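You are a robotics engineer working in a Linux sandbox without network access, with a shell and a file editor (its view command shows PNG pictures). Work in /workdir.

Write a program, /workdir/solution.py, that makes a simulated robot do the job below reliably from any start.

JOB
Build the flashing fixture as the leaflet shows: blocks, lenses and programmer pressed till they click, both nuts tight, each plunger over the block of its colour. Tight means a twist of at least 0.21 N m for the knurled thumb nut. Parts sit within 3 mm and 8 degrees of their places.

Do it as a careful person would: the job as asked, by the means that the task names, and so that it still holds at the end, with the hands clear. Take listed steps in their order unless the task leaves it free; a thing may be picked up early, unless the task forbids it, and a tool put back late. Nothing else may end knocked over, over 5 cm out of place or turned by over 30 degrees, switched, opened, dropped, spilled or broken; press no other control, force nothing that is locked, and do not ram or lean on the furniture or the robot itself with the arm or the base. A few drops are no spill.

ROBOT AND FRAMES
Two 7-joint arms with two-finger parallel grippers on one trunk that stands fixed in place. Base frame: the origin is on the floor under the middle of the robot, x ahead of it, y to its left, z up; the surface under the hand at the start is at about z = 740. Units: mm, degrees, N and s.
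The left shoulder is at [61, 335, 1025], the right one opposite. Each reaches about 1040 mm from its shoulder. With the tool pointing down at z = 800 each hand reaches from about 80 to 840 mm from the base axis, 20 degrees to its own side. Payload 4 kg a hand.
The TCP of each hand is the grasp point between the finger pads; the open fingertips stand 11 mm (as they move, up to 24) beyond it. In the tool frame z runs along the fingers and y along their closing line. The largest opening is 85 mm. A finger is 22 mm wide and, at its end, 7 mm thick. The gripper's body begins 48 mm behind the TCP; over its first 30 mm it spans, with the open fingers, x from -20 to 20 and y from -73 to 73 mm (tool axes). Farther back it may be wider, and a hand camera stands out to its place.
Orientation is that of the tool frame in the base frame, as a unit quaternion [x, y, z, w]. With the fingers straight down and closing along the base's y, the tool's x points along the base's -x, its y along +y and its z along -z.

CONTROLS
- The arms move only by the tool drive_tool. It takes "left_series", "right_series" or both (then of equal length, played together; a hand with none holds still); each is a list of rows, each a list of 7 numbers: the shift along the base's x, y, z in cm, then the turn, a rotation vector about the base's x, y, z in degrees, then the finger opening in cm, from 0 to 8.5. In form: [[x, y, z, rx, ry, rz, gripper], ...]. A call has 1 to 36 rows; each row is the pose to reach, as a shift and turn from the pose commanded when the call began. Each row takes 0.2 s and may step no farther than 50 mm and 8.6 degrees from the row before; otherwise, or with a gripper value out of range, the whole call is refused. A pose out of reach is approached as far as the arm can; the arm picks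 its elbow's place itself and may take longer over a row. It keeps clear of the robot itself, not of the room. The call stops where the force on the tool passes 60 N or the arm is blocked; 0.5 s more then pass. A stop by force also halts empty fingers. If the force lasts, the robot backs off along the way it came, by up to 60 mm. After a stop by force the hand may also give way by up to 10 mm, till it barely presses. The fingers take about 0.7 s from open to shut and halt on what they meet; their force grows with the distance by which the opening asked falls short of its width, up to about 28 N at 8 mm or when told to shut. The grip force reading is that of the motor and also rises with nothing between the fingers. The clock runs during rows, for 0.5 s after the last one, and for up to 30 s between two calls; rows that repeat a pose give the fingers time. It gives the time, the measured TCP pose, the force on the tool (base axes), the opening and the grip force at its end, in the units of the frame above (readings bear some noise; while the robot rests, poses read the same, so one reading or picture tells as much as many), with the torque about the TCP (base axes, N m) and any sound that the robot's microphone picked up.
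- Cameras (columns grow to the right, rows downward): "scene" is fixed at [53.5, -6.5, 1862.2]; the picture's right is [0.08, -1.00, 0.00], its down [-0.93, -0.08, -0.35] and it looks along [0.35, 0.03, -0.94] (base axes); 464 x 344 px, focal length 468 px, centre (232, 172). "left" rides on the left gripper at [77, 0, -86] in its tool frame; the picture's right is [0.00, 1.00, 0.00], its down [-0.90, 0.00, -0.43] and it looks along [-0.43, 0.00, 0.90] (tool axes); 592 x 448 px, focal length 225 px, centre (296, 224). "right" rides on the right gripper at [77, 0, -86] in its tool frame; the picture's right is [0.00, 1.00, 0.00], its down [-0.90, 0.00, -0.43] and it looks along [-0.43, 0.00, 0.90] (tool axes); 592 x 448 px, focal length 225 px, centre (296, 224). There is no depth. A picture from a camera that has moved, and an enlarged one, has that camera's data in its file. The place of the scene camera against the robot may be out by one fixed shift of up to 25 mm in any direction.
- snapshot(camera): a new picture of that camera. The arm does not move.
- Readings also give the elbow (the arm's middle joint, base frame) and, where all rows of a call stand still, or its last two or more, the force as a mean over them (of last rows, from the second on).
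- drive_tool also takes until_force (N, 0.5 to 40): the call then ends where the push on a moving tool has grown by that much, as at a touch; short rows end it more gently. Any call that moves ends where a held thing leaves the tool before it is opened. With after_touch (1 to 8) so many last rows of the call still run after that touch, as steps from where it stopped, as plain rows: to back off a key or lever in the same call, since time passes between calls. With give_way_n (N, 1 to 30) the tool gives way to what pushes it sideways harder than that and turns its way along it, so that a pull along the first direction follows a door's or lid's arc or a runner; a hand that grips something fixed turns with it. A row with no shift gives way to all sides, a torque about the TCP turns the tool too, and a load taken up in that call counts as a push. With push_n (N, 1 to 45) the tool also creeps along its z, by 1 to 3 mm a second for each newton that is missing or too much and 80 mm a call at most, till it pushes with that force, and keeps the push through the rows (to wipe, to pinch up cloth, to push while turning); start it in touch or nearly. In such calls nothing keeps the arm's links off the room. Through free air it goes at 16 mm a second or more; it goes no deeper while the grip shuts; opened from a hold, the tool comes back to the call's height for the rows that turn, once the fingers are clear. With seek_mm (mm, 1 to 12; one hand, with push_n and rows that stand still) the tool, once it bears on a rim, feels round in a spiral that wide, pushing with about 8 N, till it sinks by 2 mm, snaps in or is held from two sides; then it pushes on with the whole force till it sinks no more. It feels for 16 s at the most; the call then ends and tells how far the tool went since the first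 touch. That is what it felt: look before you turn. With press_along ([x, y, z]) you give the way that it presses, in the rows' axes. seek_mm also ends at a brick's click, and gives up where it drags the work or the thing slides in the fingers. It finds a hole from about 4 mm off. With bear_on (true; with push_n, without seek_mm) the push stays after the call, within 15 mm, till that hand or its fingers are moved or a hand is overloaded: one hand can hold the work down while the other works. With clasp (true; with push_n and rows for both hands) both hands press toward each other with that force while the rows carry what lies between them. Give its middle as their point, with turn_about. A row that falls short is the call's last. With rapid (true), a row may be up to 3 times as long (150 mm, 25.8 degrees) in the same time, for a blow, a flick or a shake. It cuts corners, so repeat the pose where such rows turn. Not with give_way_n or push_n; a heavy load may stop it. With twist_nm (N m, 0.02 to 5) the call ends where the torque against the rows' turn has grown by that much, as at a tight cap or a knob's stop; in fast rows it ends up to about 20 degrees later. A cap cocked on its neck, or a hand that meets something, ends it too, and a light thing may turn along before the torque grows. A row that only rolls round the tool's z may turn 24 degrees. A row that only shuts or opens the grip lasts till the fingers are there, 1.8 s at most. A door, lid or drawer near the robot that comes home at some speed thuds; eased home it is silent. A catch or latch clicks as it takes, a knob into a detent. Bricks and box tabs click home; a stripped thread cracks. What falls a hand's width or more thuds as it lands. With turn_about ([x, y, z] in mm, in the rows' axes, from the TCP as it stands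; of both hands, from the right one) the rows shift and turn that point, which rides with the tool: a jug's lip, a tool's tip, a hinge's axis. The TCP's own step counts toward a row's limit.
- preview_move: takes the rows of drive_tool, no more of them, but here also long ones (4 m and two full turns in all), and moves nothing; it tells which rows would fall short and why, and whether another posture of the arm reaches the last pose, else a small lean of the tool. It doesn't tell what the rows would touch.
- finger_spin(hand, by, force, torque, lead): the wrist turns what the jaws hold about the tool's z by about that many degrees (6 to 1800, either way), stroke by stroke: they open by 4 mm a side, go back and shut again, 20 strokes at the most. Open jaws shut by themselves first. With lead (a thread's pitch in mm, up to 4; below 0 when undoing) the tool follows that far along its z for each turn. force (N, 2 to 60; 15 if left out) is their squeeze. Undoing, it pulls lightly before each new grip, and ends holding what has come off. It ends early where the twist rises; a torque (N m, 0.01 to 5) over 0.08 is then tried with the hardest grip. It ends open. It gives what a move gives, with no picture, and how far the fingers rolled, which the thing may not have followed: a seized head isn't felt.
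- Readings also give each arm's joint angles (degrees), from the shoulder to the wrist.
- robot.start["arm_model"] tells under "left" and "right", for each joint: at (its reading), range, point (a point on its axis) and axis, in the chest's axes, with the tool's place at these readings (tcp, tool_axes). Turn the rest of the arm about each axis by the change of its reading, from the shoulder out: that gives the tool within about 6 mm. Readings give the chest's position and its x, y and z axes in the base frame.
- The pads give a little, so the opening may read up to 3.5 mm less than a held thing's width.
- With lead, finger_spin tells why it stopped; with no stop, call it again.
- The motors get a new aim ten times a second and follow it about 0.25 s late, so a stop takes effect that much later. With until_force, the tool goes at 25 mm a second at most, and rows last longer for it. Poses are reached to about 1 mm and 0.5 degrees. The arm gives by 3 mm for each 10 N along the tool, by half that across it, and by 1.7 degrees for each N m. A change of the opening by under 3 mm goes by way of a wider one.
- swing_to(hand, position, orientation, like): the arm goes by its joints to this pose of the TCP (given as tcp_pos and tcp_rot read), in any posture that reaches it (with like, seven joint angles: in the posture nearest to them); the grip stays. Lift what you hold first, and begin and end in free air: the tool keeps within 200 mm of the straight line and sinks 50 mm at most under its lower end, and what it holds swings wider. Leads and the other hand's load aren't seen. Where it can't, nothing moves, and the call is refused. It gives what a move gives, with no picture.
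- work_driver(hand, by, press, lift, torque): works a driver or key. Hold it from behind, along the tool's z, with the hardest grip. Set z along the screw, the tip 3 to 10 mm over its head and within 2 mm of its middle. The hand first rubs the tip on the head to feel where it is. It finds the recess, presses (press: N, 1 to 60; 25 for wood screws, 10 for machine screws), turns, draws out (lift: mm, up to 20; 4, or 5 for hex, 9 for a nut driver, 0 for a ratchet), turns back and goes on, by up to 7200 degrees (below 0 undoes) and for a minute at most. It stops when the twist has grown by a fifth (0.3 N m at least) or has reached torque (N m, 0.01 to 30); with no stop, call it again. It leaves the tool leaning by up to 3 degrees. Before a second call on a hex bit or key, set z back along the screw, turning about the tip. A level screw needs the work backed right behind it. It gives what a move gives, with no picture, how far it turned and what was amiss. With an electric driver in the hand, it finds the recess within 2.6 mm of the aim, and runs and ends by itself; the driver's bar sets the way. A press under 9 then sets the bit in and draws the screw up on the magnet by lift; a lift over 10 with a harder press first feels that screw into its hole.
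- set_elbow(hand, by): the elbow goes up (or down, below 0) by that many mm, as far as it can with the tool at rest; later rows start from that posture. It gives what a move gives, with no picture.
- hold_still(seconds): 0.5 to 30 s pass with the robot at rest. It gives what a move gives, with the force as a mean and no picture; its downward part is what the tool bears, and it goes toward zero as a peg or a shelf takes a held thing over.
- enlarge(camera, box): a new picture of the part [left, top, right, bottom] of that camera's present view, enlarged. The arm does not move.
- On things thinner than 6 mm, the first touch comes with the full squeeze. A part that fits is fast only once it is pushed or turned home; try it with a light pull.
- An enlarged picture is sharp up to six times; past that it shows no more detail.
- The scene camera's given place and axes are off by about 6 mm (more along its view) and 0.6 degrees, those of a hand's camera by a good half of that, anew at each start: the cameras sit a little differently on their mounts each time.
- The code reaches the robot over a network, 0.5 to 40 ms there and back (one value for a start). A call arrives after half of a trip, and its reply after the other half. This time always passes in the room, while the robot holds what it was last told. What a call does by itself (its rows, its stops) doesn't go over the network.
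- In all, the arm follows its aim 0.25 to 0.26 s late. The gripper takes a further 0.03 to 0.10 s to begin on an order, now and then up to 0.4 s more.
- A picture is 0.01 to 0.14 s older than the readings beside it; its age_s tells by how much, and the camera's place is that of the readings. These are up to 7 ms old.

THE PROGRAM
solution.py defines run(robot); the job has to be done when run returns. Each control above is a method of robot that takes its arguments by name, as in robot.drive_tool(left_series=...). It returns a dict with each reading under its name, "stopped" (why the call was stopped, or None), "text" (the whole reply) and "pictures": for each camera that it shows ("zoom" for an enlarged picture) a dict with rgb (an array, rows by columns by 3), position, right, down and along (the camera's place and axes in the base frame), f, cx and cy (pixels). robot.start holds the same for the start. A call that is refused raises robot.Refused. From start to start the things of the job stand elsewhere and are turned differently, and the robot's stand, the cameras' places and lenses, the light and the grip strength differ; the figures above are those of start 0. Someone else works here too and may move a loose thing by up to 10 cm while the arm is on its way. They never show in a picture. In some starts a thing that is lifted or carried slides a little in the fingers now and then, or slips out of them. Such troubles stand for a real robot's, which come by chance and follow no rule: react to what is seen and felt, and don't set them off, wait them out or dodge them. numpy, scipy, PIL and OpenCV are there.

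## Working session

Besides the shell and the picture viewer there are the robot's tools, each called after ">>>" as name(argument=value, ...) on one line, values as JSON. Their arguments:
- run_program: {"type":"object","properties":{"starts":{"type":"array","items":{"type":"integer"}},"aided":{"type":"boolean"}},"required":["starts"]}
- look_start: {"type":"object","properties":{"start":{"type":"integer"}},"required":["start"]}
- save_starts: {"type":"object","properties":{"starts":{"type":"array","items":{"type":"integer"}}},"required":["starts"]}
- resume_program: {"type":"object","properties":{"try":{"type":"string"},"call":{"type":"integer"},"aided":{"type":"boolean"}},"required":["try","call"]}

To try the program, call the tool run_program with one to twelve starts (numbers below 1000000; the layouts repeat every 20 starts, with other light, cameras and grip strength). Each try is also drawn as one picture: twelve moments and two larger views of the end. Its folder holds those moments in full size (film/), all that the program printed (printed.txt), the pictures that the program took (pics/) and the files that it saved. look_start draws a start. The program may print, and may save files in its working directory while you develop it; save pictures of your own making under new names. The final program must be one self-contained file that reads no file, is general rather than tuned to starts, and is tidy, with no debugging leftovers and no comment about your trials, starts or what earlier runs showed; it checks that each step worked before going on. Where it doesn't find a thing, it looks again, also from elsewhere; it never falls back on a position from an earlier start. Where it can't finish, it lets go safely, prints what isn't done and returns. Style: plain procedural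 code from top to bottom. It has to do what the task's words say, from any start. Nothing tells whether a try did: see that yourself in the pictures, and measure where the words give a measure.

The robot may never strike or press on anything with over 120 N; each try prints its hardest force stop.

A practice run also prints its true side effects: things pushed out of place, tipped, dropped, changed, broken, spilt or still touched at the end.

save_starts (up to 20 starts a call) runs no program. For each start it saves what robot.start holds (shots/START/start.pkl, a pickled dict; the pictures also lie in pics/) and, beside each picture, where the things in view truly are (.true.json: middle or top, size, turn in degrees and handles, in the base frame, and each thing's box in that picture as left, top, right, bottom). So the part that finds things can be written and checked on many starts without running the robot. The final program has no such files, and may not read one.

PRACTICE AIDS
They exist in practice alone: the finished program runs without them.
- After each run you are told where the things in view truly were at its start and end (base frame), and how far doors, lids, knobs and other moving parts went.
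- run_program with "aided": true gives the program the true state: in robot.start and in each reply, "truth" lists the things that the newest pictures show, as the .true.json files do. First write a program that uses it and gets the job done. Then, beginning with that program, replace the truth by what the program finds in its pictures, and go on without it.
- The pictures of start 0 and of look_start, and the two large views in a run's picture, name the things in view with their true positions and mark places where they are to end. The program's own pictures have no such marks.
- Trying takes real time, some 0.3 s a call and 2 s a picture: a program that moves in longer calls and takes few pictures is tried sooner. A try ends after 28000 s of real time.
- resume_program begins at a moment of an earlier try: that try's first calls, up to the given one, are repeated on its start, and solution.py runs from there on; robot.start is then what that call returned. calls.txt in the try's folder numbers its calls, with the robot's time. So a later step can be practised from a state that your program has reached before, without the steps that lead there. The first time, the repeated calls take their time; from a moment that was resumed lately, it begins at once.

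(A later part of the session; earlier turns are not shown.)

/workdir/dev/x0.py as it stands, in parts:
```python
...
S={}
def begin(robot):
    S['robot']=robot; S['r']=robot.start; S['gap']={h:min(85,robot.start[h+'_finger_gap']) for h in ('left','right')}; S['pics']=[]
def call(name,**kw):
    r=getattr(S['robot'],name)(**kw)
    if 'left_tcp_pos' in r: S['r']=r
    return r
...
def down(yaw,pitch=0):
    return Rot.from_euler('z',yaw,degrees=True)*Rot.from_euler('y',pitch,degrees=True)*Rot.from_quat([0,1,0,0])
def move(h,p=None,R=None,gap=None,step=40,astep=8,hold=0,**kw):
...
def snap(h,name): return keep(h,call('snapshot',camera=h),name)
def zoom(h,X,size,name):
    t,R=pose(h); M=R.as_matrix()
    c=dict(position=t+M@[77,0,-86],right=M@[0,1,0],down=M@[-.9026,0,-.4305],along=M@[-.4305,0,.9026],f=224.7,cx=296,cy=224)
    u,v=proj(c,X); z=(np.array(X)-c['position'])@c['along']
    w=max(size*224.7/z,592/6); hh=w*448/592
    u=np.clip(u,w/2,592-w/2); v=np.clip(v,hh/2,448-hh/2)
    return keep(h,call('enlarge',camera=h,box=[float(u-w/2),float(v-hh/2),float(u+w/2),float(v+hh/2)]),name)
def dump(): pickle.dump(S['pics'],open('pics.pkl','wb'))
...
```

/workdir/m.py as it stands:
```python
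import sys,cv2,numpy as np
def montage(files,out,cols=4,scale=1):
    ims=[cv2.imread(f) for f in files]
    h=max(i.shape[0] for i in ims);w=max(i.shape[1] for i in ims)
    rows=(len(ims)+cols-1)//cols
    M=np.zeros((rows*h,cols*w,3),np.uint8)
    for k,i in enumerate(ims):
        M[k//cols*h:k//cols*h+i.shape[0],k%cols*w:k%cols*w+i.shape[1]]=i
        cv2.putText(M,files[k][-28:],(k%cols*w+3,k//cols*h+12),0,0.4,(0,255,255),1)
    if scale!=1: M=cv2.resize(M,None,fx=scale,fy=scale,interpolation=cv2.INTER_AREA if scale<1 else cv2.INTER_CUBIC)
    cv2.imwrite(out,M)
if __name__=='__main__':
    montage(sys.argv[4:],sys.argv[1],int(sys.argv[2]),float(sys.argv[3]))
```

>>> run_program(starts=[0,3], aided=true)

```text
start 0: the program ran to its end; ended at 46 s after 35 calls; force stops 0; side effects: none; picture: runs/006_start0/film.png
truly, at the start (base frame, mm): blue fixture base middle [440.0, 30.0, 798.0], turned -90.0 degrees; brown nest plate middle [405.0, 387.0, 760.0], turned 0.0 degrees; silver bridge bar middle [405.0, 317.0, 761.0], turned 0.0 degrees; short brass bush middle [380.0, 495.0, 748.0], turned 174.0 degrees; long black sleeve middle [227.0, 119.0, 760.0], turned 140.0 degrees; short brass bush middle [292.0, 112.0, 748.0], turned 152.0 degrees; long black sleeve middle [289.0, 66.0, 760.0], turned 140.0 degrees; white nest ring middle [297.0, -96.0, 748.0], turned -105.0 degrees; red plunger middle [349.0, -319.0, 752.0], turned 75.0 degrees; white nest ring middle [562.0, -113.0, 748.0], turned 82.0 degrees; yellow plunger middle [537.0, -46.0, 748.0], turned 24.0 degrees; white nest ring middle [592.0, -360.0, 748.0], turned -139.0 degrees; blue plunger middle [260.0, -315.0, 756.0], turned 42.0 degrees; knurled thumb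 nut middle [232.0, -380.0, 747.0], turned -69.0 degrees; knurled thumb nut middle [270.0, -456.0, 747.0], turned -136.0 degrees; red probe block middle [344.0, -207.0, 756.0], turned 68.0 degrees
truly, at the end (base frame, mm): blue fixture base middle [440.0, 30.0, 798.0], turned -90.0 degrees; brown nest plate middle [405.0, 387.0, 760.0], turned 0.0 degrees; silver bridge bar middle [405.0, 317.0, 761.0], turned 0.0 degrees; short brass bush middle [380.0, 495.0, 748.0], turned 174.0 degrees; long black sleeve middle [227.0, 119.0, 760.0], turned 140.0 degrees; short brass bush middle [292.0, 112.0, 748.0], turned 152.0 degrees; long black sleeve middle [289.0, 66.0, 760.0], turned 140.0 degrees; white nest ring middle [297.0, -96.0, 748.0], turned -105.0 degrees; red plunger middle [349.0, -319.0, 752.0], turned 75.0 degrees; white nest ring middle [562.0, -113.0, 748.0], turned 82.0 degrees; yellow plunger middle [537.0, -46.0, 748.0], turned 24.0 degrees; white nest ring middle [592.0, -360.0, 748.0], turned -139.0 degrees; blue plunger middle [260.0, -315.0, 756.0], turned 42.0 degrees; knurled thumb nut middle [232.0, -380.0, 747.0], turned -69.0 degrees; knurled thumb nut middle [270.0, -456.0, 747.0], turned -136.0 degrees; red probe block middle [344.0, -207.0, 756.0], turned 68.0 degrees
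0.0, -330.0])]
 16.6 [517.3, 30.4, 961.1] F [0.3, 0.4, -0.7] T [0.01, -0.01, -0.01] gap 85.1 0.0 None [("left joints allow a turn about the tool's z of", [60.0, -360.0])]
[16.6, 39.8, -32.0, 70.8, 20.6, 74.9, 132.1]
 19.8 [465.7, 101.8, 898.8] F [-1.0, -0.3, -0.5] T [-0.01, 0.03, 0.01] gap 85.1 0.0 None [("left joints allow a turn about the tool's z of", [150.0, -310.0])]
[18.8, 31.2, -15.7, 94.7, 9.7, 55.7, 72.5]
 22.2 [440.5, 29.9, 899.4] F [0.1, -0.2, 0.2] T [-0.01, -0.01, 0.01] gap 85.1 0.0 None [("left joints allow a turn about the tool's z of", [220.0, -230.0])]
[39.2, 31.9, 1.6, 91.4, -0.9, 56.8, 2.5]
 30.7 [397.5, -419.0, 1121.2] F [-0.4, 0.3, 0.8] T [0.03, -0.02, 0.02] gap 85.2 0.1 None [("right joints allow a turn about the tool's z of", [10.0, -340.0])]
 32.8 [646.4, -420.3, 1118.3] F [0.5, -0.7, 0.4] T [0.03, 0.01, -0.02] gap 85.2 0.1 None [("right joints allow a turn about the tool's z of", [10.0, -350.0])]
 35.1 [645.9, -221.7, 1119.0] F [-0.2, -0.4, 0.4] T [0.07, 0.01, 0.03] gap 85.2 0.0 None [('right hand out of reach, approached as far as the arm can', 'row 6 (row 6: joint 6, 7 at its end (1 is at the shoulder); short by 12.0 mm and 0.0 degrees)'), ("right joints allow a turn about the tool's z of", [0.0, -360.0])]
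 37.3 [397.7, -141.0, 1120.7] F [-0.5, 0.7, -0.2] T [-0.03, 0.01, -0.02] gap 85.2 0.0 None [("right joints allow a turn about the tool's z of", [20.0, -360.0])]
 39.8 [509.0, 18.8, 968.7] F [0.2, 0.5, 0.2] T [-0.01, 0.01, -0.01] gap 85.2 0.0 None [('right hand out of reach, approached as far as the arm can', 'row 7 (row 7: joint 6, 7 at its end (1 is at the shoulder); short by 16.0 mm and 0.0 degrees)'), ("right joints allow a turn about the tool's z of", [0.0, -360.0])]
[67.5, 73.5, 113.3, 66.2, -82.5, 117.5, -175.5]
 40.6 [507.7, 17.8, 967.9] F [0.0, 0.2, 1.0] T [-0.03, 0.02, 0.02] gap 85.2 0.1 None [('right hand out of reach, approached as far as the arm can', 'row 1 (row 1: joint 6, 7 at its end (1 is at the shoulder); short by 10.0 mm and 7.0 degrees)'), ("right joints allow a turn about the tool's z of", [0.0, -360.0])]
[67.7, 73.5, 113.3, 66.8, -82.4, 117.4, -175.1]
 41.5 [507.0, 17.7, 967.8] F [0.3, 0.3, -0.4] T [-0.03, 0.02, 0.03] gap 85.2 0.0 None [('right hand out of reach, approached as far as the arm can', 'row 1 (row 1: joint 6, 7 at its end (1 is at the shoulder); short by 5.0 mm and 8.0 degrees)'), ("right joints allow a turn about the tool's z of", [0.0, -360.0])]
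[67.9, 73.6, 113.3, 67.0, -82.3, 117.4, -175.5]

start 3: the program ran to its end; ended at 57 s after 35 calls; force stops 0; side effects: none; picture: runs/006_start3/film.png
truly, at the start (base frame, mm): blue fixture base middle [490.0, 30.0, 798.0], turned -90.0 degrees; brown nest plate middle [455.0, 387.0, 760.0], turned 0.0 degrees; silver bridge bar middle [455.0, 317.0, 761.0], turned 0.0 degrees; short brass bush middle [300.0, 125.0, 748.0], turned -8.0 degrees; long black sleeve middle [608.0, 193.0, 760.0], turned 162.0 degrees; short brass bush middle [600.0, 135.0, 748.0], turned -133.0 degrees; long black sleeve middle [466.0, 500.0, 760.0], turned -127.0 degrees; white nest ring middle [351.0, 72.0, 748.0], turned 89.0 degrees; red plunger middle [649.0, -214.0, 748.0], turned 144.0 degrees; white nest ring middle [496.0, -341.0, 752.0], turned -71.0 degrees; yellow plunger middle [607.0, 67.0, 748.0], turned 151.0 degrees; white nest ring middle [318.0, -60.0, 748.0], turned -11.0 degrees; blue plunger middle [386.0, 7.0, 748.0], turned -84.0 degrees; knurled thumb nut middle [392.0, -473.0, 747.0], turned 20.0 degrees; knurled thumb nut middle [362.0, -416.0, 747.0], turned -15.0 degrees; red probe block middle [623.0, -443.0, 752.0], turned 166.0 degrees
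truly, at the end (base frame, mm): blue fixture base middle [490.0, 30.0, 798.0], turned -90.0 degrees; brown nest plate middle [455.0, 387.0, 760.0], turned 0.0 degrees; silver bridge bar middle [455.0, 317.0, 761.0], turned 0.0 degrees; short brass bush middle [300.0, 125.0, 748.0], turned -8.0 degrees; long black sleeve middle [608.0, 193.0, 760.0], turned 162.0 degrees; short brass bush middle [600.0, 135.0, 748.0], turned -133.0 degrees; long black sleeve middle [466.0, 500.0, 760.0], turned -127.0 degrees; white nest ring middle [351.0, 72.0, 748.0], turned 89.0 degrees; red plunger middle [649.0, -214.0, 748.0], turned 144.0 degrees; white nest ring middle [496.0, -341.0, 752.0], turned -71.0 degrees; yellow plunger middle [607.0, 67.0, 748.0], turned 151.0 degrees; white nest ring middle [318.0, -60.0, 748.0], turned -11.0 degrees; blue plunger middle [386.0, 7.0, 748.0], turned -84.0 degrees; knurled thumb nut middle [392.0, -473.0, 747.0], turned 20.0 degrees; knurled thumb nut middle [362.0, -416.0, 747.0], turned -15.0 degrees; red probe block middle [623.0, -443.0, 752.0], turned 166.0 degrees
n about the tool's z of", [40.0, -360.0])]
 8.8 [652.3, 416.1, 1119.7] F [0.2, -0.5, -0.4] T [0.05, 0.0, 0.0] gap 85.1 0.1 None [("left joints allow a turn about the tool's z of", [0.0, -360.0])]
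 13.4 [646.8, 164.3, 1120.4] F [-0.1, -0.2, 0.8] T [0.01, 0.0, 0.0] gap 85.1 0.0 None [('left hand out of reach, approached as far as the arm can', 'row 7 (row 7: joint 6 at its end (1 is at the shoulder); short by 20.0 mm and 0.0 degrees)'), ("left joints allow a turn about the tool's z of", [10.0, -340.0])]
 15.9 [391.6, 138.3, 1118.2] F [0.2, -0.4, -0.4] T [-0.01, 0.01, 0.01] gap 85.1 0.0 None [("left joints allow a turn about the tool's z of", [30.0, -330.0])]
 18.7 [567.5, 29.0, 963.7] F [0.2, -0.8, 0.2] T [0.02, -0.01, -0.01] gap 85.1 0.1 None [("left joints allow a turn about the tool's z of", [40.0, -360.0])]
[28.1, 42.4, -5.3, 59.4, 3.6, 78.4, 147.2]
 21.1 [518.4, 103.0, 899.2] F [-0.3, 0.6, -0.2] T [-0.01, -0.03, 0.0] gap 85.1 0.1 None [("left joints allow a turn about the tool's z of", [140.0, -310.0])]
[33.1, 34.9, 11.2, 86.3, -7.3, 59.3, 89.8]
 23.6 [490.6, 29.8, 900.2] F [-0.1, -0.8, -0.4] T [0.0, -0.02, 0.0] gap 85.1 0.1 None [("left joints allow a turn about the tool's z of", [210.0, -230.0])]
[52.3, 38.5, 30.1, 83.5, -20.5, 63.5, 21.6]
 34.6 [397.8, -422.8, 1120.6] F [-0.6, 0.1, 0.2] T [0.02, 0.0, -0.02] gap 85.2 0.1 None [("right joints allow a turn about the tool's z of", [360.0, -40.0])]
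 36.8 [645.0, -417.6, 1121.1] F [0.5, 0.6, 0.0] T [-0.04, 0.01, 0.02] gap 85.2 0.1 None [("right joints allow a turn about the tool's z of", [360.0, 0.0])]
 39.5 [644.0, -141.7, 1115.9] F [0.1, -0.4, -0.6] T [0.01, 0.0, -0.02] gap 85.2 0.1 None [("right joints allow a turn about the tool's z of", [330.0, -10.0])]
 42.6 [399.4, -139.1, 1121.8] F [0.2, 0.6, 0.0] T [-0.02, -0.01, 0.0] gap 85.2 0.1 None [("right joints allow a turn about the tool's z of", [330.0, -80.0])]
 44.8 [566.7, 27.3, 959.0] F [-0.9, 0.5, 0.8] T [-0.01, -0.01, 0.0] gap 85.2 0.1 None [("right joints allow a turn about the tool's z of", [340.0, -50.0])]
[23.1, 51.0, -33.3, 49.4, 25.4, 85.3, 131.7]
 47.2 [519.0, -38.2, 899.9] F [-0.5, 0.5, 0.7] T [0.07, -0.07, -0.02] gap 85.2 0.0 None [("right joints allow a turn about the tool's z of", [290.0, -140.0])]
[22.0, 40.2, -18.7, 78.2, 13.8, 63.4, 67.4]
 49.5 [488.1, 29.1, 900.7] F [0.8, -0.1, 0.4] T [0.01, -0.03, -0.02] gap 85.2 0.0 None [("right joints allow a turn about the tool's z of", [210.0, -210.0])]
[38.9, 40.9, -1.5, 74.2, 1.0, 65.1, -0.9]
```

```bash
cd /workdir; d=$(ls -d runs/* | tail -1); cut -c1-230 $d/printed.txt | sed 's/F \[.*gap/gap/' | head -70; python3 m.py a.png 4 0.7 $d/sv*.png $d/cal*png
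```

```text
 6.1 [393.6, 420.8, 1118.1] gap 85.1 0.0 None [("left joints allow a turn about the tool's z of", [40.0, -360.0])]
 8.8 [652.3, 416.1, 1119.7] gap 85.1 0.1 None [("left joints allow a turn about the tool's z of", [0.0, -360.0])]
 13.4 [646.8, 164.3, 1120.4] gap 85.1 0.0 None [('left hand out of reach, approached as far as the arm can', 'row 7 (row 7: joint 6 at its end (1 is at the shoulder); short by 20.0 mm and 0.0
 15.9 [391.6, 138.3, 1118.2] gap 85.1 0.0 None [("left joints allow a turn about the tool's z of", [30.0, -330.0])]
 18.7 [567.5, 29.0, 963.7] gap 85.1 0.1 None [("left joints allow a turn about the tool's z of", [40.0, -360.0])]
[28.1, 42.4, -5.3, 59.4, 3.6, 78.4, 147.2]
 21.1 [518.4, 103.0, 899.2] gap 85.1 0.1 None [("left joints allow a turn about the tool's z of", [140.0, -310.0])]
[33.1, 34.9, 11.2, 86.3, -7.3, 59.3, 89.8]
 23.6 [490.6, 29.8, 900.2] gap 85.1 0.1 None [("left joints allow a turn about the tool's z of", [210.0, -230.0])]
[52.3, 38.5, 30.1, 83.5, -20.5, 63.5, 21.6]
 34.6 [397.8, -422.8, 1120.6] gap 85.2 0.1 None [("right joints allow a turn about the tool's z of", [360.0, -40.0])]
 36.8 [645.0, -417.6, 1121.1] gap 85.2 0.1 None [("right joints allow a turn about the tool's z of", [360.0, 0.0])]
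 39.5 [644.0, -141.7, 1115.9] gap 85.2 0.1 None [("right joints allow a turn about the tool's z of", [330.0, -10.0])]
 42.6 [399.4, -139.1, 1121.8] gap 85.2 0.1 None [("right joints allow a turn about the tool's z of", [330.0, -80.0])]
 44.8 [566.7, 27.3, 959.0] gap 85.2 0.1 None [("right joints allow a turn about the tool's z of", [340.0, -50.0])]
[23.1, 51.0, -33.3, 49.4, 25.4, 85.3, 131.7]
 47.2 [519.0, -38.2, 899.9] gap 85.2 0.0 None [("right joints allow a turn about the tool's z of", [290.0, -140.0])]
[22.0, 40.2, -18.7, 78.2, 13.8, 63.4, 67.4]
 49.5 [488.1, 29.1, 900.7] gap 85.2 0.0 None [("right joints allow a turn about the tool's z of", [210.0, -210.0])]
[38.9, 40.9, -1.5, 74.2, 1.0, 65.1, -0.9]
```

View /workdir/a.png

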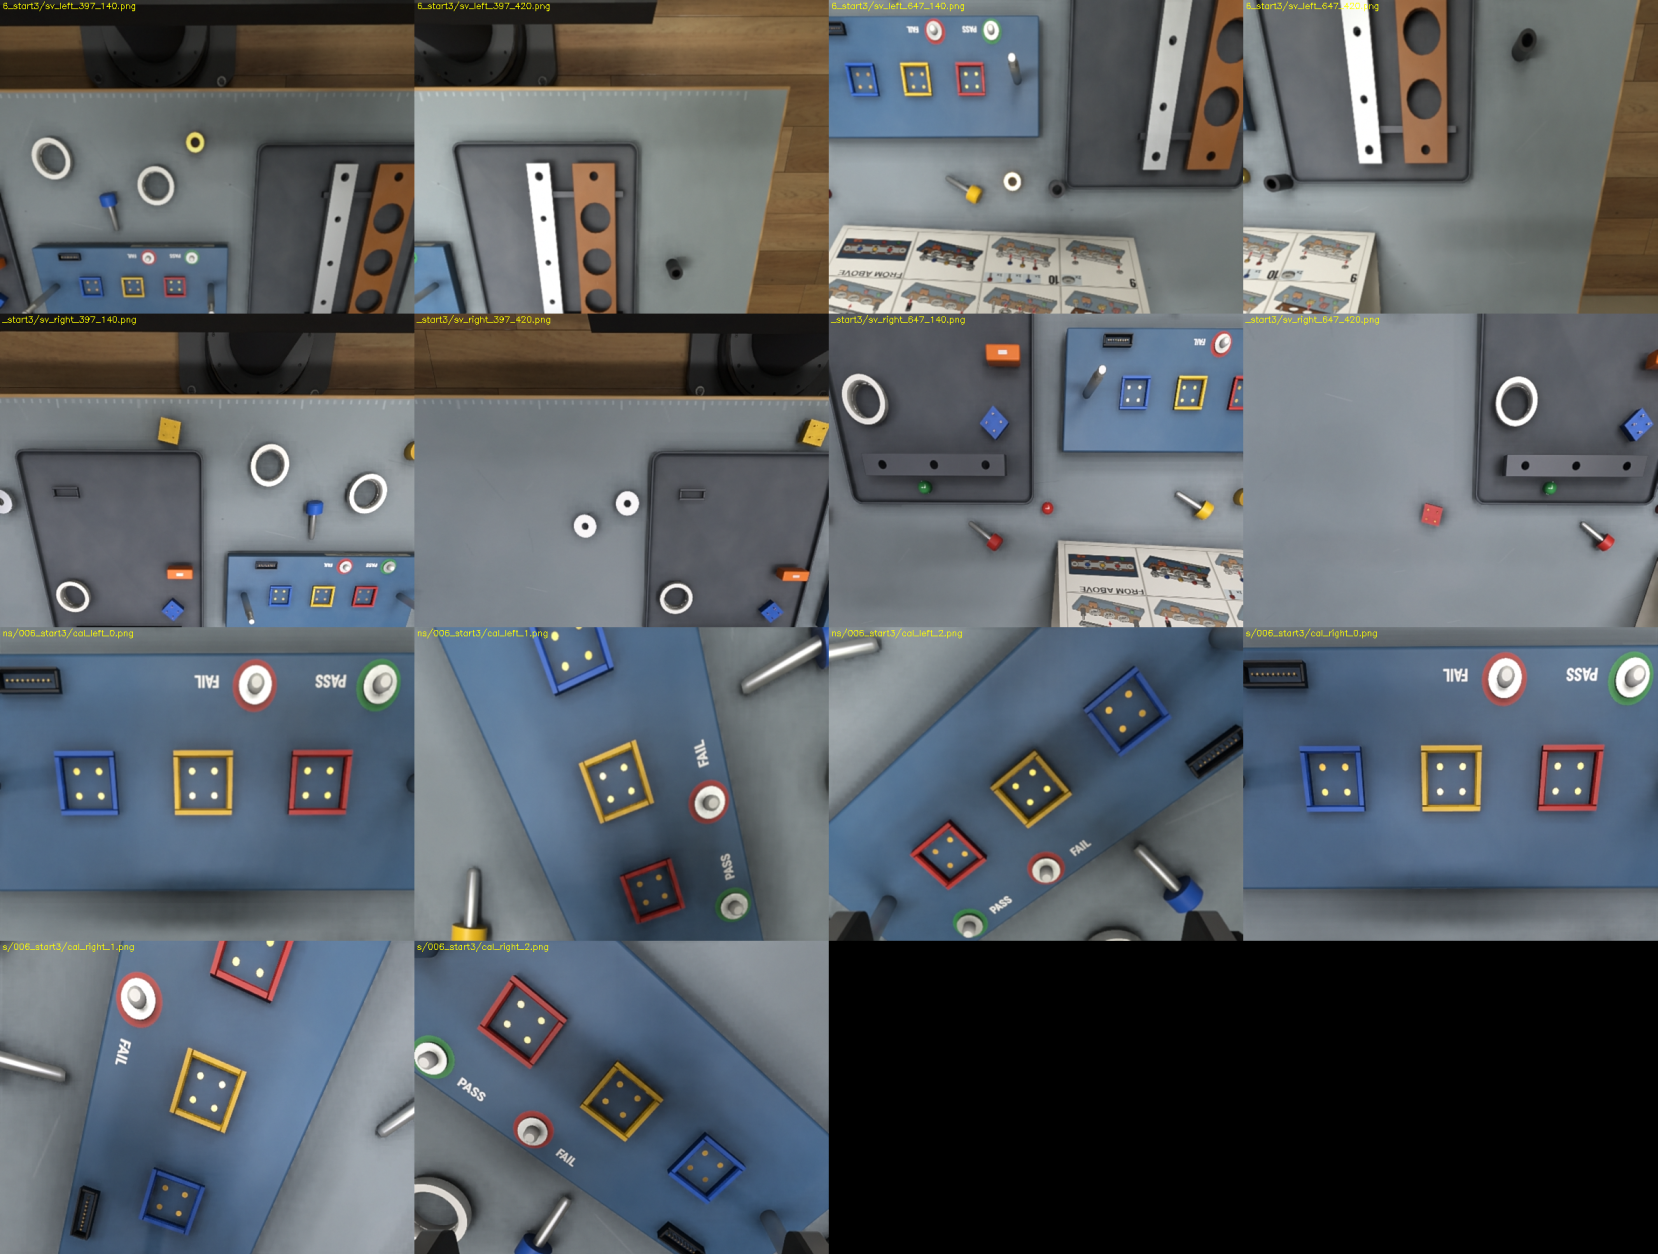

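```bash
cd /workdir; cat > dev/cal0.py <<'E'
import pickle,numpy as np,cv2,sys
from scipy.spatial.transform import Rotation as Rot
from scipy.optimize import least_squares
np.set_printoptions(precision=3,suppress=True,linewidth=200)
def proj(p,X):
    d=np.array(X,float)-p['position']; z=d@p['along']
    return np.stack([p['cx']+p['f']*(d@p['right'])/z,p['cy']+p['f']*(d@p['down'])/z],-1)
for d,B in (('runs/006_start0',[440,30,760]),('runs/006_start3',[490,30,760])):
  P=pickle.load(open(d+'/pics.pkl','rb'))
  for h in ('left','right'):
    obs=[]
    loc=np.array([[a,c+b,0] for c in (-60,0,60) for a in (-6,6) for b in (-6,6)],float)
    for p in P:
        if not p['name'].startswith('cal_'+h): continue
        im=p['rgb'].astype(np.float32); g=im[...,0]
        t=cv2.morphologyEx(g,cv2.MORPH_TOPHAT,np.ones((21,21)))
        n,l,st,ce=cv2.connectedComponentsWithStats((t>35).astype(np.uint8))
        ok=[i for i in range(1,n) if 20<st[i,4]<250 and .6<st[i,2]/st[i,3]<1.6]
        uv=proj(p,loc+B)
        M=Rot.from_quat(p['rot']).as_matrix()
        for k,q in enumerate(uv):
            i=min(ok,key=lambda i:np.linalg.norm(ce[i]-q))
            if np.linalg.norm(ce[i]-q)<12:
                m=cv2.dilate((l==i).astype(np.uint8),np.ones((3,3)))*np.clip(t-15,0,None); yy,xx=np.mgrid[:448,:592]
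                obs.append((p,k,np.array([(m*xx).sum(),(m*yy).sum()])/m.sum()+0.5))
        print(p['name'],M.T@(p['position']-p['tcp']),M.T@p['along'],M.T@p['right'],p['f'],p['cx'],p['cy'])
    def res(x,free):
        r=[]
        for p,k,q in obs:
            C=np.array([p['right'],p['down'],p['along']])
            X=Rot.from_euler('z',x[9],degrees=True).apply(loc[k])+B+x[6:9]
            c=Rot.from_rotvec(x[3:6],degrees=True).apply(C@(X-p['position'])-x[:3])
            u=c[:2]/c[2]; u=u*(1+x[10]*free+x[11]*free*(u@u))
            r+=list(u*p['f']+[p['cx'],p['cy']]-q)
        return np.array(r+list(x[:3]/30)+[x[10]*.01,x[11]*.01])
    for free in (0,1):
        s=least_squares(res,np.zeros(12),args=(free,))
        print(d,h,len(obs),'rms',np.sqrt(np.mean(s.fun**2)).round(3),s.x)
    p=obs[0][0]; M=Rot.from_quat(p['rot']).as_matrix();C=np.array([p['right'],p['down'],p['along']])
    print('  true cam pos',M.T@(p['position']+C.T@s.x[:3]-p['tcp']), M.T@C.T@Rot.from_rotvec(s.x[3:6],degrees=True).as_matrix()[2])
E
python3 dev/cal0.py
```

```text
cal_left_0 [ 76.298   0.853 -86.   ] [-0.43  -0.001  0.903] [-0.001  1.     0.001] 666.4 296.6 542.8
cal_left_1 [ 76.272  -0.6   -85.828] [-0.432  0.     0.902] [0. 1. 0.] 523.2 300.3 471.1
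cal_left_2 [ 76.357  -0.623 -86.295] [-0.43  -0.     0.903] [0.    1.    0.001] 609.0 294.9 294.6
runs/006_start0 left 23 rms 2.258 [  6.828 -18.686 -40.26    7.313   0.431   4.717   3.31   -5.665  41.438   5.487   0.      0.   ]
runs/006_start0 left 23 rms 1.62 [  1.716  -8.876 -15.623   9.827  -0.278   1.991   3.348  -2.495  65.794   3.312  -0.205  -0.027]
  true cam pos [ 91.033   2.591 -96.281] [-0.578  0.007  0.816]
cal_right_0 [ 76.672  -0.171 -85.446] [-0.431  0.     0.902] [-0.  1. -0.] 694.2 261.4 530.8
cal_right_1 [ 76.103  -0.375 -85.497] [-0.43   0.001  0.903] [ 0.     1.    -0.001] 692.8 259.0 527.5
cal_right_2 [ 76.4    -0.115 -85.801] [-0.43  -0.001  0.903] [-0.     1.     0.001] 693.3 261.1 526.1
runs/006_start0 right 36 rms 0.51 [-11.626   0.913   5.466   5.517  -5.423   9.915  26.012  -4.809   9.569  11.36    0.      0.   ]
runs/006_start0 right 36 rms 0.354 [-17.017   0.449   2.421   3.425  -5.804  11.105  31.358  -7.996 -21.305  12.604   0.147  -0.012]
  true cam pos [ 75.225 -17.188 -83.45 ] [-0.473  0.106  0.875]
cal_left_0 [ 76.5   1.2 -86.5] [-0.43  -0.     0.903] [0. 1. 0.] 672.4 293.3 546.2
cal_left_1 [ 75.436   0.191 -86.262] [-0.43   0.001  0.903] [ 0.001  1.    -0.001] 520.8 290.0 477.0
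cal_left_2 [ 76.187  -1.037 -86.55 ] [-0.431 -0.     0.902] [0. 1. 0.] 611.6 296.1 294.2
runs/006_start3 left 24 rms 2.036 [  2.228 -32.137 -17.072   8.148  -0.562   5.261   3.404  -5.65   18.816   6.006   0.      0.   ]
runs/006_start3 left 24 rms 1.67 [ -2.439 -23.991 -11.756   8.129  -1.433   3.752   3.636  -4.104  29.813   4.766  -0.086   0.066]
  true cam pos [103.213  -1.248 -86.806] [-0.552  0.029  0.833]
cal_right_0 [ 76.971  -0.202 -85.047] [-0.431  0.001  0.902] [ 0.     1.    -0.001] 663.1 288.2 538.3
cal_right_1 [ 76.439   0.314 -85.301] [-0.431  0.001  0.902] [ 0.001  1.    -0.   ] 527.0 308.1 467.9
cal_right_2 [ 77.079   0.484 -85.491] [-0.43  -0.001  0.903] [0.001 1.    0.001] 609.0 294.1 302.2
runs/006_start3 right 19 rms 0.547 [ 8.439 -4.686  1.881  1.718  1.771  0.679  2.561  0.038 15.781 -0.315  0.     0.   ]
runs/006_start3 right 19 rms 0.529 [ 7.579 -6.01   0.973  1.844  1.632  0.345  2.524  0.386 14.601 -0.518  0.012 -0.014]
  true cam pos [ 81.977   7.381 -81.588] [-0.46  -0.027  0.888]
```

```bash
cd /workdir; cat > dev/cal1.py <<'E'
import pickle,numpy as np,cv2,sys
np.set_printoptions(precision=2,suppress=True,linewidth=200)
def back(p,q,z):
    d=p['along']+p['right']*(q[0]-p['cx'])/p['f']+p['down']*(q[1]-p['cy'])/p['f']
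    return p['position']+d*(z-p['position'][2])/d[2]
for d,B in (('runs/006_start0',[440,30,760]),('runs/006_start3',[490,30,760])):
  P=pickle.load(open(d+'/pics.pkl','rb'))
  for p in P:
        if not p['name'].startswith('cal_'): continue
        im=p['rgb'].astype(np.float32); g=im[...,0]
        t=cv2.morphologyEx(g,cv2.MORPH_TOPHAT,np.ones((21,21)))
        n,l,st,ce=cv2.connectedComponentsWithStats((t>35).astype(np.uint8))
        ok=[i for i in range(1,n) if 20<st[i,4]<250 and .6<st[i,2]/st[i,3]<1.6]
        X=np.array([back(p,ce[i]+.5,760)-B for i in ok]); X=X[abs(X[:,0])<20]
        print(p['name'],[ (X[abs(X[:,1]-c)<20].mean(0)[:2],X[abs(X[:,1]-c)<20].std(0)[:2]) for c in (-60,0,60) if (abs(X[:,1]-c)<20).sum()==4])
E
python3 dev/cal1.py | sed 's/array//g'
```

```text
cal_left_0 [(([  1.43, -65.44]), ([6.1, 6.1])), (([ 1.12, -2.47]), ([6.09, 6.09])), (([ 0.84, 60.44]), ([6.04, 6.09]))]
cal_left_1 [(([  4.19, -62.98]), ([6.09, 6.05])), (([3.86, 0.15]), ([6.12, 6.14])), (([ 3.55, 63.35]), ([6.15, 6.13]))]
cal_left_2 [(([0.55, 4.65]), ([6.12, 6.15])), (([ 0.21, 67.98]), ([6.13, 6.14]))]
cal_right_0 [(([ -0.81, -62.32]), ([6.06, 6.07])), (([-0.81,  0.34]), ([6.05, 6.07])), (([-0.83, 62.93]), ([6.05, 6.06]))]
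cal_right_1 [(([ -0.56, -62.52]), ([6.05, 6.05])), (([-0.61,  0.17]), ([6.04, 6.07])), (([-0.62, 62.69]), ([6.07, 6.06]))]
cal_right_2 [(([ -0.49, -62.48]), ([6.06, 6.06])), (([-0.52,  0.24]), ([6.07, 6.06])), (([-0.6 , 62.81]), ([6.03, 6.05]))]
cal_left_0 [(([ 0.  , -0.94]), ([6.14, 6.17])), (([-0.19, 62.6 ]), ([6.2 , 6.15]))]
cal_left_1 [(([2.31, 0.54]), ([6.2 , 6.18])), (([ 2.05, 64.46]), ([6.19, 6.16]))]
cal_left_2 [(([-0.21,  4.95]), ([6.22, 6.2 ])), (([-0.38, 68.98]), ([6.2 , 6.17]))]
cal_right_0 [(([ -2.18, -63.44]), ([6.19, 6.21])), (([-2.06,  0.66]), ([6.21, 6.22])), (([-1.95, 64.88]), ([6.21, 6.21]))]
cal_right_1 [(([ -0.29, -63.  ]), ([6.29, 6.3 ])), (([-0.15,  1.97]), ([6.28, 6.28]))]
cal_right_2 [(([-0.64, -0.77]), ([6.28, 6.3 ])), (([-0.5 , 64.23]), ([6.28, 6.27]))]
```

```bash
cd /workdir; sed -i 's/(-60,0,60)/(-62,0,62)/; s/<12:/<22:/' dev/cal0.py; python3 - <<'E'
s=open('dev/cal0.py').read()
s=s.replace("uv=proj(p,loc+B)\n","uv=proj(p,loc+B)\n        cs=ce[ok]; best=max([c-uv[5] for c in cs if np.linalg.norm(c-uv[5])<40],key=lambda o:sum(np.exp(-np.linalg.norm(cs-(q+o),axis=1).min()**2/60) for q in uv)); uv=uv+best\n").replace("<22:","<10:").replace("        print(p['name']","        0 and print(p['name']")
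open('dev/cal0.py','w').write(s)
E
python3 dev/cal0.py
```

```text
runs/006_start0 left 36 rms 0.141 [ 4.587 -1.288  4.172 -0.309  0.371 -0.174  0.204  0.816 -0.04  -0.023  0.     0.   ]
runs/006_start0 left 36 rms 0.138 [ 4.607 -0.718  3.447 -0.393  0.391 -0.227  0.193  0.863  0.371 -0.079  0.001  0.002]
  true cam pos [ 75.459   5.456 -82.577] [-0.424 -0.008  0.906]
runs/006_start0 right 36 rms 0.133 [-14.329  17.67    7.294   1.433  -5.165  10.083  22.575 -10.448   4.352  11.362   0.      0.   ]
runs/006_start0 right 36 rms 0.132 [-14.6    17.248   7.068   1.446  -5.186  10.119  22.888 -10.545   2.91   11.404   0.006  -0.   ]
  true cam pos [ 58.063 -14.774 -86.503] [-0.445  0.092  0.891]
runs/006_start3 left 35 rms 0.076 [ 2.549  0.454  0.234 -0.103  0.04  -0.032  0.026  1.508  6.92   0.142  0.     0.   ]
runs/006_start3 left 35 rms 0.063 [ 2.69   0.112  0.09  -0.063  0.045  0.065  0.032  1.407  6.674  0.229  0.002 -0.001]
  true cam pos [ 76.361   3.89  -86.467] [-0.429 -0.001  0.903]
runs/006_start3 right 30 rms 3.707 [  43.317 -112.738  144.745    9.925    6.977   12.077    8.129   -9.466 -155.658    8.475    0.       0.   ]
runs/006_start3 right 30 rms 2.865 [ 40.84  -84.422  89.195  10.379   7.458   8.635   6.99   -6.879 -87.573   5.094   0.005  -0.088]
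  true cam pos [114.691  40.789  31.778] [-0.591 -0.114  0.799]
```

```bash
cd /workdir; cat >> dev/x0.py <<'E'
LOG=open('log.txt','w')
def log(*a): print(*a,file=LOG,flush=True)
def brief(h,tag=''):
    r=S['r']; log(tag,r['clock'],r[h+'_tcp_pos'],r[h+'_tcp_rot'],'F',r[h+'_force'],'gap',r[h+'_finger_gap'],r[h+'_grip_force'],r['stopped'],[ (k,v) for k,v in r.items() if not k.startswith(('left','right_','right j','chest')) and k not in ('clock','stopped','text','pictures','truth','arm_model')])
E
cat dev/x0.py > solution.py; cat >> solution.py <<'E'
def run(robot):
    begin(robot)
    h='right'
    move(h,[450,-560,800],down(0)); brief(h,'mv')
    for i in range(3): call('hold_still',seconds=0.5); brief(h,'hold')
    for d in ([.3,0,0],[.3,0,0],[-.3,0,0],[0,1,0],[0,-1,0],[0,0,1]):
        r=call('drive_tool',right_series=[[d[0]/10,d[1]/10,d[2]/10,0,0,0,8.5]]); brief(h,str(d))
    call('hold_still',seconds=1); brief(h,'hold')
    for g in (85,60,45,30,15,0):
        move(h,[450,-560,775],down(0),gap=g,hold=3)
        move(h,[450,-560,740],down(0),step=2,until_force=3); brief(h,f'touch{g}')
        if g in(85,0):
            call('hold_still',seconds=1); brief(h,'hold')
            r=call('drive_tool',right_series=[[0,0,0,0,0,0,g/10]]); brief(h,'zero')
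            r=call('drive_tool',right_series=[[0,0,-.2,0,0,0,g/10]]); brief(h,'-2')
            r=call('drive_tool',right_series=[[0,0,0,0,0,0,g/10]]); brief(h,'zero')
    move(h,[450,-250,950],down(0),gap=30)
    snap(h,'self30')
    move('left',[450,100,1000],down(0))
    R=Rot.from_euler('x',-64.5,degrees=True)*down(90)
    r=call('swing_to',hand='left',position=[450,80,980],orientation=list(R.as_quat())); brief('left')
    zoom('left',[450,-250,1060],450,'g_side')
    move(h,None,down(90),gap=30); zoom('left',[450,-250,1060],450,'g_front30')
    zoom('left',[450,-250,980],160,'g_front30z')
    move(h,None,down(90),gap=85,hold=4); zoom('left',[450,-250,980],160,'g_front85z')
    move(h,None,down(0),gap=30); zoom('left',[430,-250,1000],200,'g_sidez')
    dump()
E
```

```text
(no output)
```

>>> run_program(starts=[0])

```text
start 0: the program ran to its end; ended at 56 s after 43 calls; force stops 0; side effects: none; picture: runs/007_start0/film.png
truly, at the start (base frame, mm): blue fixture base middle [440.0, 30.0, 798.0], turned -90.0 degrees; brown nest plate middle [405.0, 387.0, 760.0], turned 0.0 degrees; silver bridge bar middle [405.0, 317.0, 761.0], turned 0.0 degrees; short brass bush middle [380.0, 495.0, 748.0], turned 174.0 degrees; long black sleeve middle [227.0, 119.0, 760.0], turned 140.0 degrees; short brass bush middle [292.0, 112.0, 748.0], turned 152.0 degrees; long black sleeve middle [289.0, 66.0, 760.0], turned 140.0 degrees; white nest ring middle [297.0, -96.0, 748.0], turned -105.0 degrees; red plunger middle [349.0, -319.0, 752.0], turned 75.0 degrees; white nest ring middle [562.0, -113.0, 748.0], turned 82.0 degrees; yellow plunger middle [537.0, -46.0, 748.0], turned 24.0 degrees; white nest ring middle [592.0, -360.0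, 748.0], turned -139.0 degrees; blue plunger middle [260.0, -315.0, 756.0], turned 42.0 degrees; knurled thumb nut middle [232.0, -380.0, 747.0], turned -69.0 degrees; knurled thumb nut middle [270.0, -456.0, 747.0], turned -136.0 degrees; red probe block middle [344.0, -207.0, 756.0], turned 68.0 degrees
truly, at the end (base frame, mm): blue fixture base middle [440.0, 30.0, 798.0], turned -90.0 degrees; brown nest plate middle [405.0, 387.0, 760.0], turned 0.0 degrees; silver bridge bar middle [405.0, 317.0, 761.0], turned 0.0 degrees; short brass bush middle [380.0, 495.0, 748.0], turned 174.0 degrees; long black sleeve middle [227.0, 119.0, 760.0], turned 140.0 degrees; short brass bush middle [292.0, 112.0, 748.0], turned 152.0 degrees; long black sleeve middle [289.0, 66.0, 760.0], turned 140.0 degrees; white nest ring middle [297.0, -96.0, 748.0], turned -105.0 degrees; red plunger middle [349.0, -319.0, 752.0], turned 75.0 degrees; white nest ring middle [562.0, -113.0, 748.0], turned 82.0 degrees; yellow plunger middle [537.0, -46.0, 748.0], turned 24.0 degrees; white nest ring middle [592.0, -360.0, 748.0], turned -139.0 degrees; blue plunger middle [260.0, -315.0, 756.0], turned 42.0 degrees; knurled thumb nut middle [232.0, -380.0, 747.0], turned -69.0 degrees; knurled thumb nut middle [270.0, -456.0, 747.0], turned -136.0 degrees; red probe block middle [344.0, -207.0, 756.0], turned 68.0 degrees
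```

```bash
cd /workdir; d=$(ls -d runs/* | tail -1); cut -c1-250 $d/log.txt; python3 m.py a.png 3 1 $d/g_*.png $d/self*png
```

```text
mv 1.9 [449.2, -560.6, 799.4] [-0.001, 1.0, 0.001, 0.0] F [0.0, 0.3, 0.7] gap 85.2 0.0 None []
hold 3.0 [449.4, -560.6, 799.8] [0.0, 1.0, 0.0, 0.0] F [-0.1, -0.4, 0.5] gap 85.2 0.1 None []
hold 4.0 [449.4, -560.6, 799.7] [0.0, 1.0, 0.0, 0.0] F [-0.2, 1.1, -0.4] gap 85.2 0.1 None []
hold 5.1 [449.4, -560.6, 799.8] [0.0, 1.0, 0.0, 0.0] F [-0.6, -0.2, -0.3] gap 85.2 0.1 None []
[0.3, 0, 0] 5.8 [450.7, -560.5, 799.7] [-0.001, 1.0, 0.0, 0.0] F [0.0, -0.1, -0.3] gap 85.2 0.0 None []
[0.3, 0, 0] 6.6 [450.5, -560.5, 799.6] [0.0, 1.0, 0.0, 0.0] F [-0.1, -0.9, 0.0] gap 85.2 0.1 None []
[-0.3, 0, 0] 7.3 [450.6, -560.5, 799.7] [0.0, 1.0, 0.0, 0.0] F [-0.2, -0.6, -0.1] gap 85.2 0.0 None []
[0, 1, 0] 8.1 [450.5, -559.3, 799.8] [0.0, 1.0, 0.0, 0.0] F [-0.7, 0.6, 0.1] gap 85.2 0.0 None []
[0, -1, 0] 8.8 [450.4, -560.7, 800.0] [0.0, 1.0, 0.0, 0.0] F [-0.6, -0.4, 1.0] gap 85.2 0.2 None []
[0, 0, 1] 9.6 [450.4, -560.5, 800.8] [-0.001, 1.0, 0.0, 0.0] F [0.5, 0.5, 0.2] gap 85.2 0.2 None []
hold 11.1 [450.4, -560.5, 800.7] [0.0, 1.0, 0.0, 0.0] F [-0.4, 0.3, 0.3] gap 85.2 0.0 None []
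touch85 16.0 [450.6, -560.4, 750.9] [-0.001, 1.0, 0.0, 0.0] F [-0.2, -0.5, 1.0] gap 85.2 0.6 stopped in row 15 (right hand): the force on the tool changed by as much as was asked; the commanded pose now lies on the row's line, as far along as the too
hold 17.6 [450.7, -560.2, 750.9] [-0.001, 1.0, 0.0, 0.0] F [-0.9, 1.0, 1.6] gap 85.2 0.2 None []
zero 18.3 [450.7, -560.3, 750.9] [-0.001, 1.0, 0.0, 0.0] F [0.0, -0.1, 0.7] gap 85.2 0.4 None []
-2 19.1 [450.7, -560.3, 750.9] [-0.001, 1.0, 0.0, 0.001] F [1.2, 0.0, 4.1] gap 85.2 0.0 None []
zero 19.8 [450.7, -560.3, 750.9] [-0.001, 1.0, 0.0, 0.001] F [1.2, -0.1, 3.1] gap 85.2 0.6 None []
touch60 23.7 [449.9, -559.1, 758.8] [0.0, 1.0, 0.001, -0.001] F [0.7, 1.1, 0.7] gap 60.2 0.0 stopped in row 10 (right hand): the force on the tool changed by as much as was asked; the commanded pose now lies on the row's line, as far along as the too
touch45 27.4 [449.7, -560.4, 761.7] [0.0, 1.0, 0.0, -0.001] F [0.0, 0.1, 0.9] gap 45.4 0.0 stopped in row 9 (right hand): the force on the tool changed by as much as was asked; the commanded pose now lies on the row's line, as far along as the tool g
touch30 30.8 [450.6, -559.9, 763.6] [0.001, 1.0, -0.002, 0.002] F [-0.6, 0.3, 1.4] gap 30.3 0.2 stopped in row 8 (right hand): the force on the tool changed by as much as was asked; the commanded pose now lies on the row's line, as far along as the t
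touch15 34.3 [450.0, -560.1, 764.3] [0.001, 1.0, 0.002, 0.001] F [0.1, -0.3, 0.3] gap 15.2 0.0 stopped in row 8 (right hand): the force on the tool changed by as much as was asked; the commanded pose now lies on the row's line, as far along as the to
touch0 37.8 [449.8, -560.5, 763.8] [-0.002, 1.0, -0.001, -0.002] F [-0.1, 0.1, -0.3] gap 0.1 20.5 stopped in row 8 (right hand): the force on the tool changed by as much as was asked; the commanded pose now lies on the row's line, as far along as the
hold 39.3 [450.0, -560.4, 763.8] [-0.002, 1.0, -0.001, -0.002] F [0.0, 0.4, 0.7] gap 0.1 20.9 None []
zero 40.1 [450.0, -560.4, 763.8] [-0.002, 1.0, -0.001, -0.002] F [-0.5, -0.5, -0.1] gap 0.1 20.2 None []
-2 40.8 [449.9, -560.3, 763.8] [-0.002, 1.0, -0.002, -0.001] F [-1.2, -1.3, 4.2] gap 0.1 20.6 None []
zero 41.6 [449.9, -560.3, 763.8] [-0.002, 1.0, -0.002, -0.001] F [-0.9, -0.8, 3.5] gap 0.1 20.6 None []
 48.8 [450.1, 80.0, 980.1] [-0.598, 0.598, -0.379, -0.377] F [0.2, 0.3, -0.1] gap 85.1 0.0 None []
```

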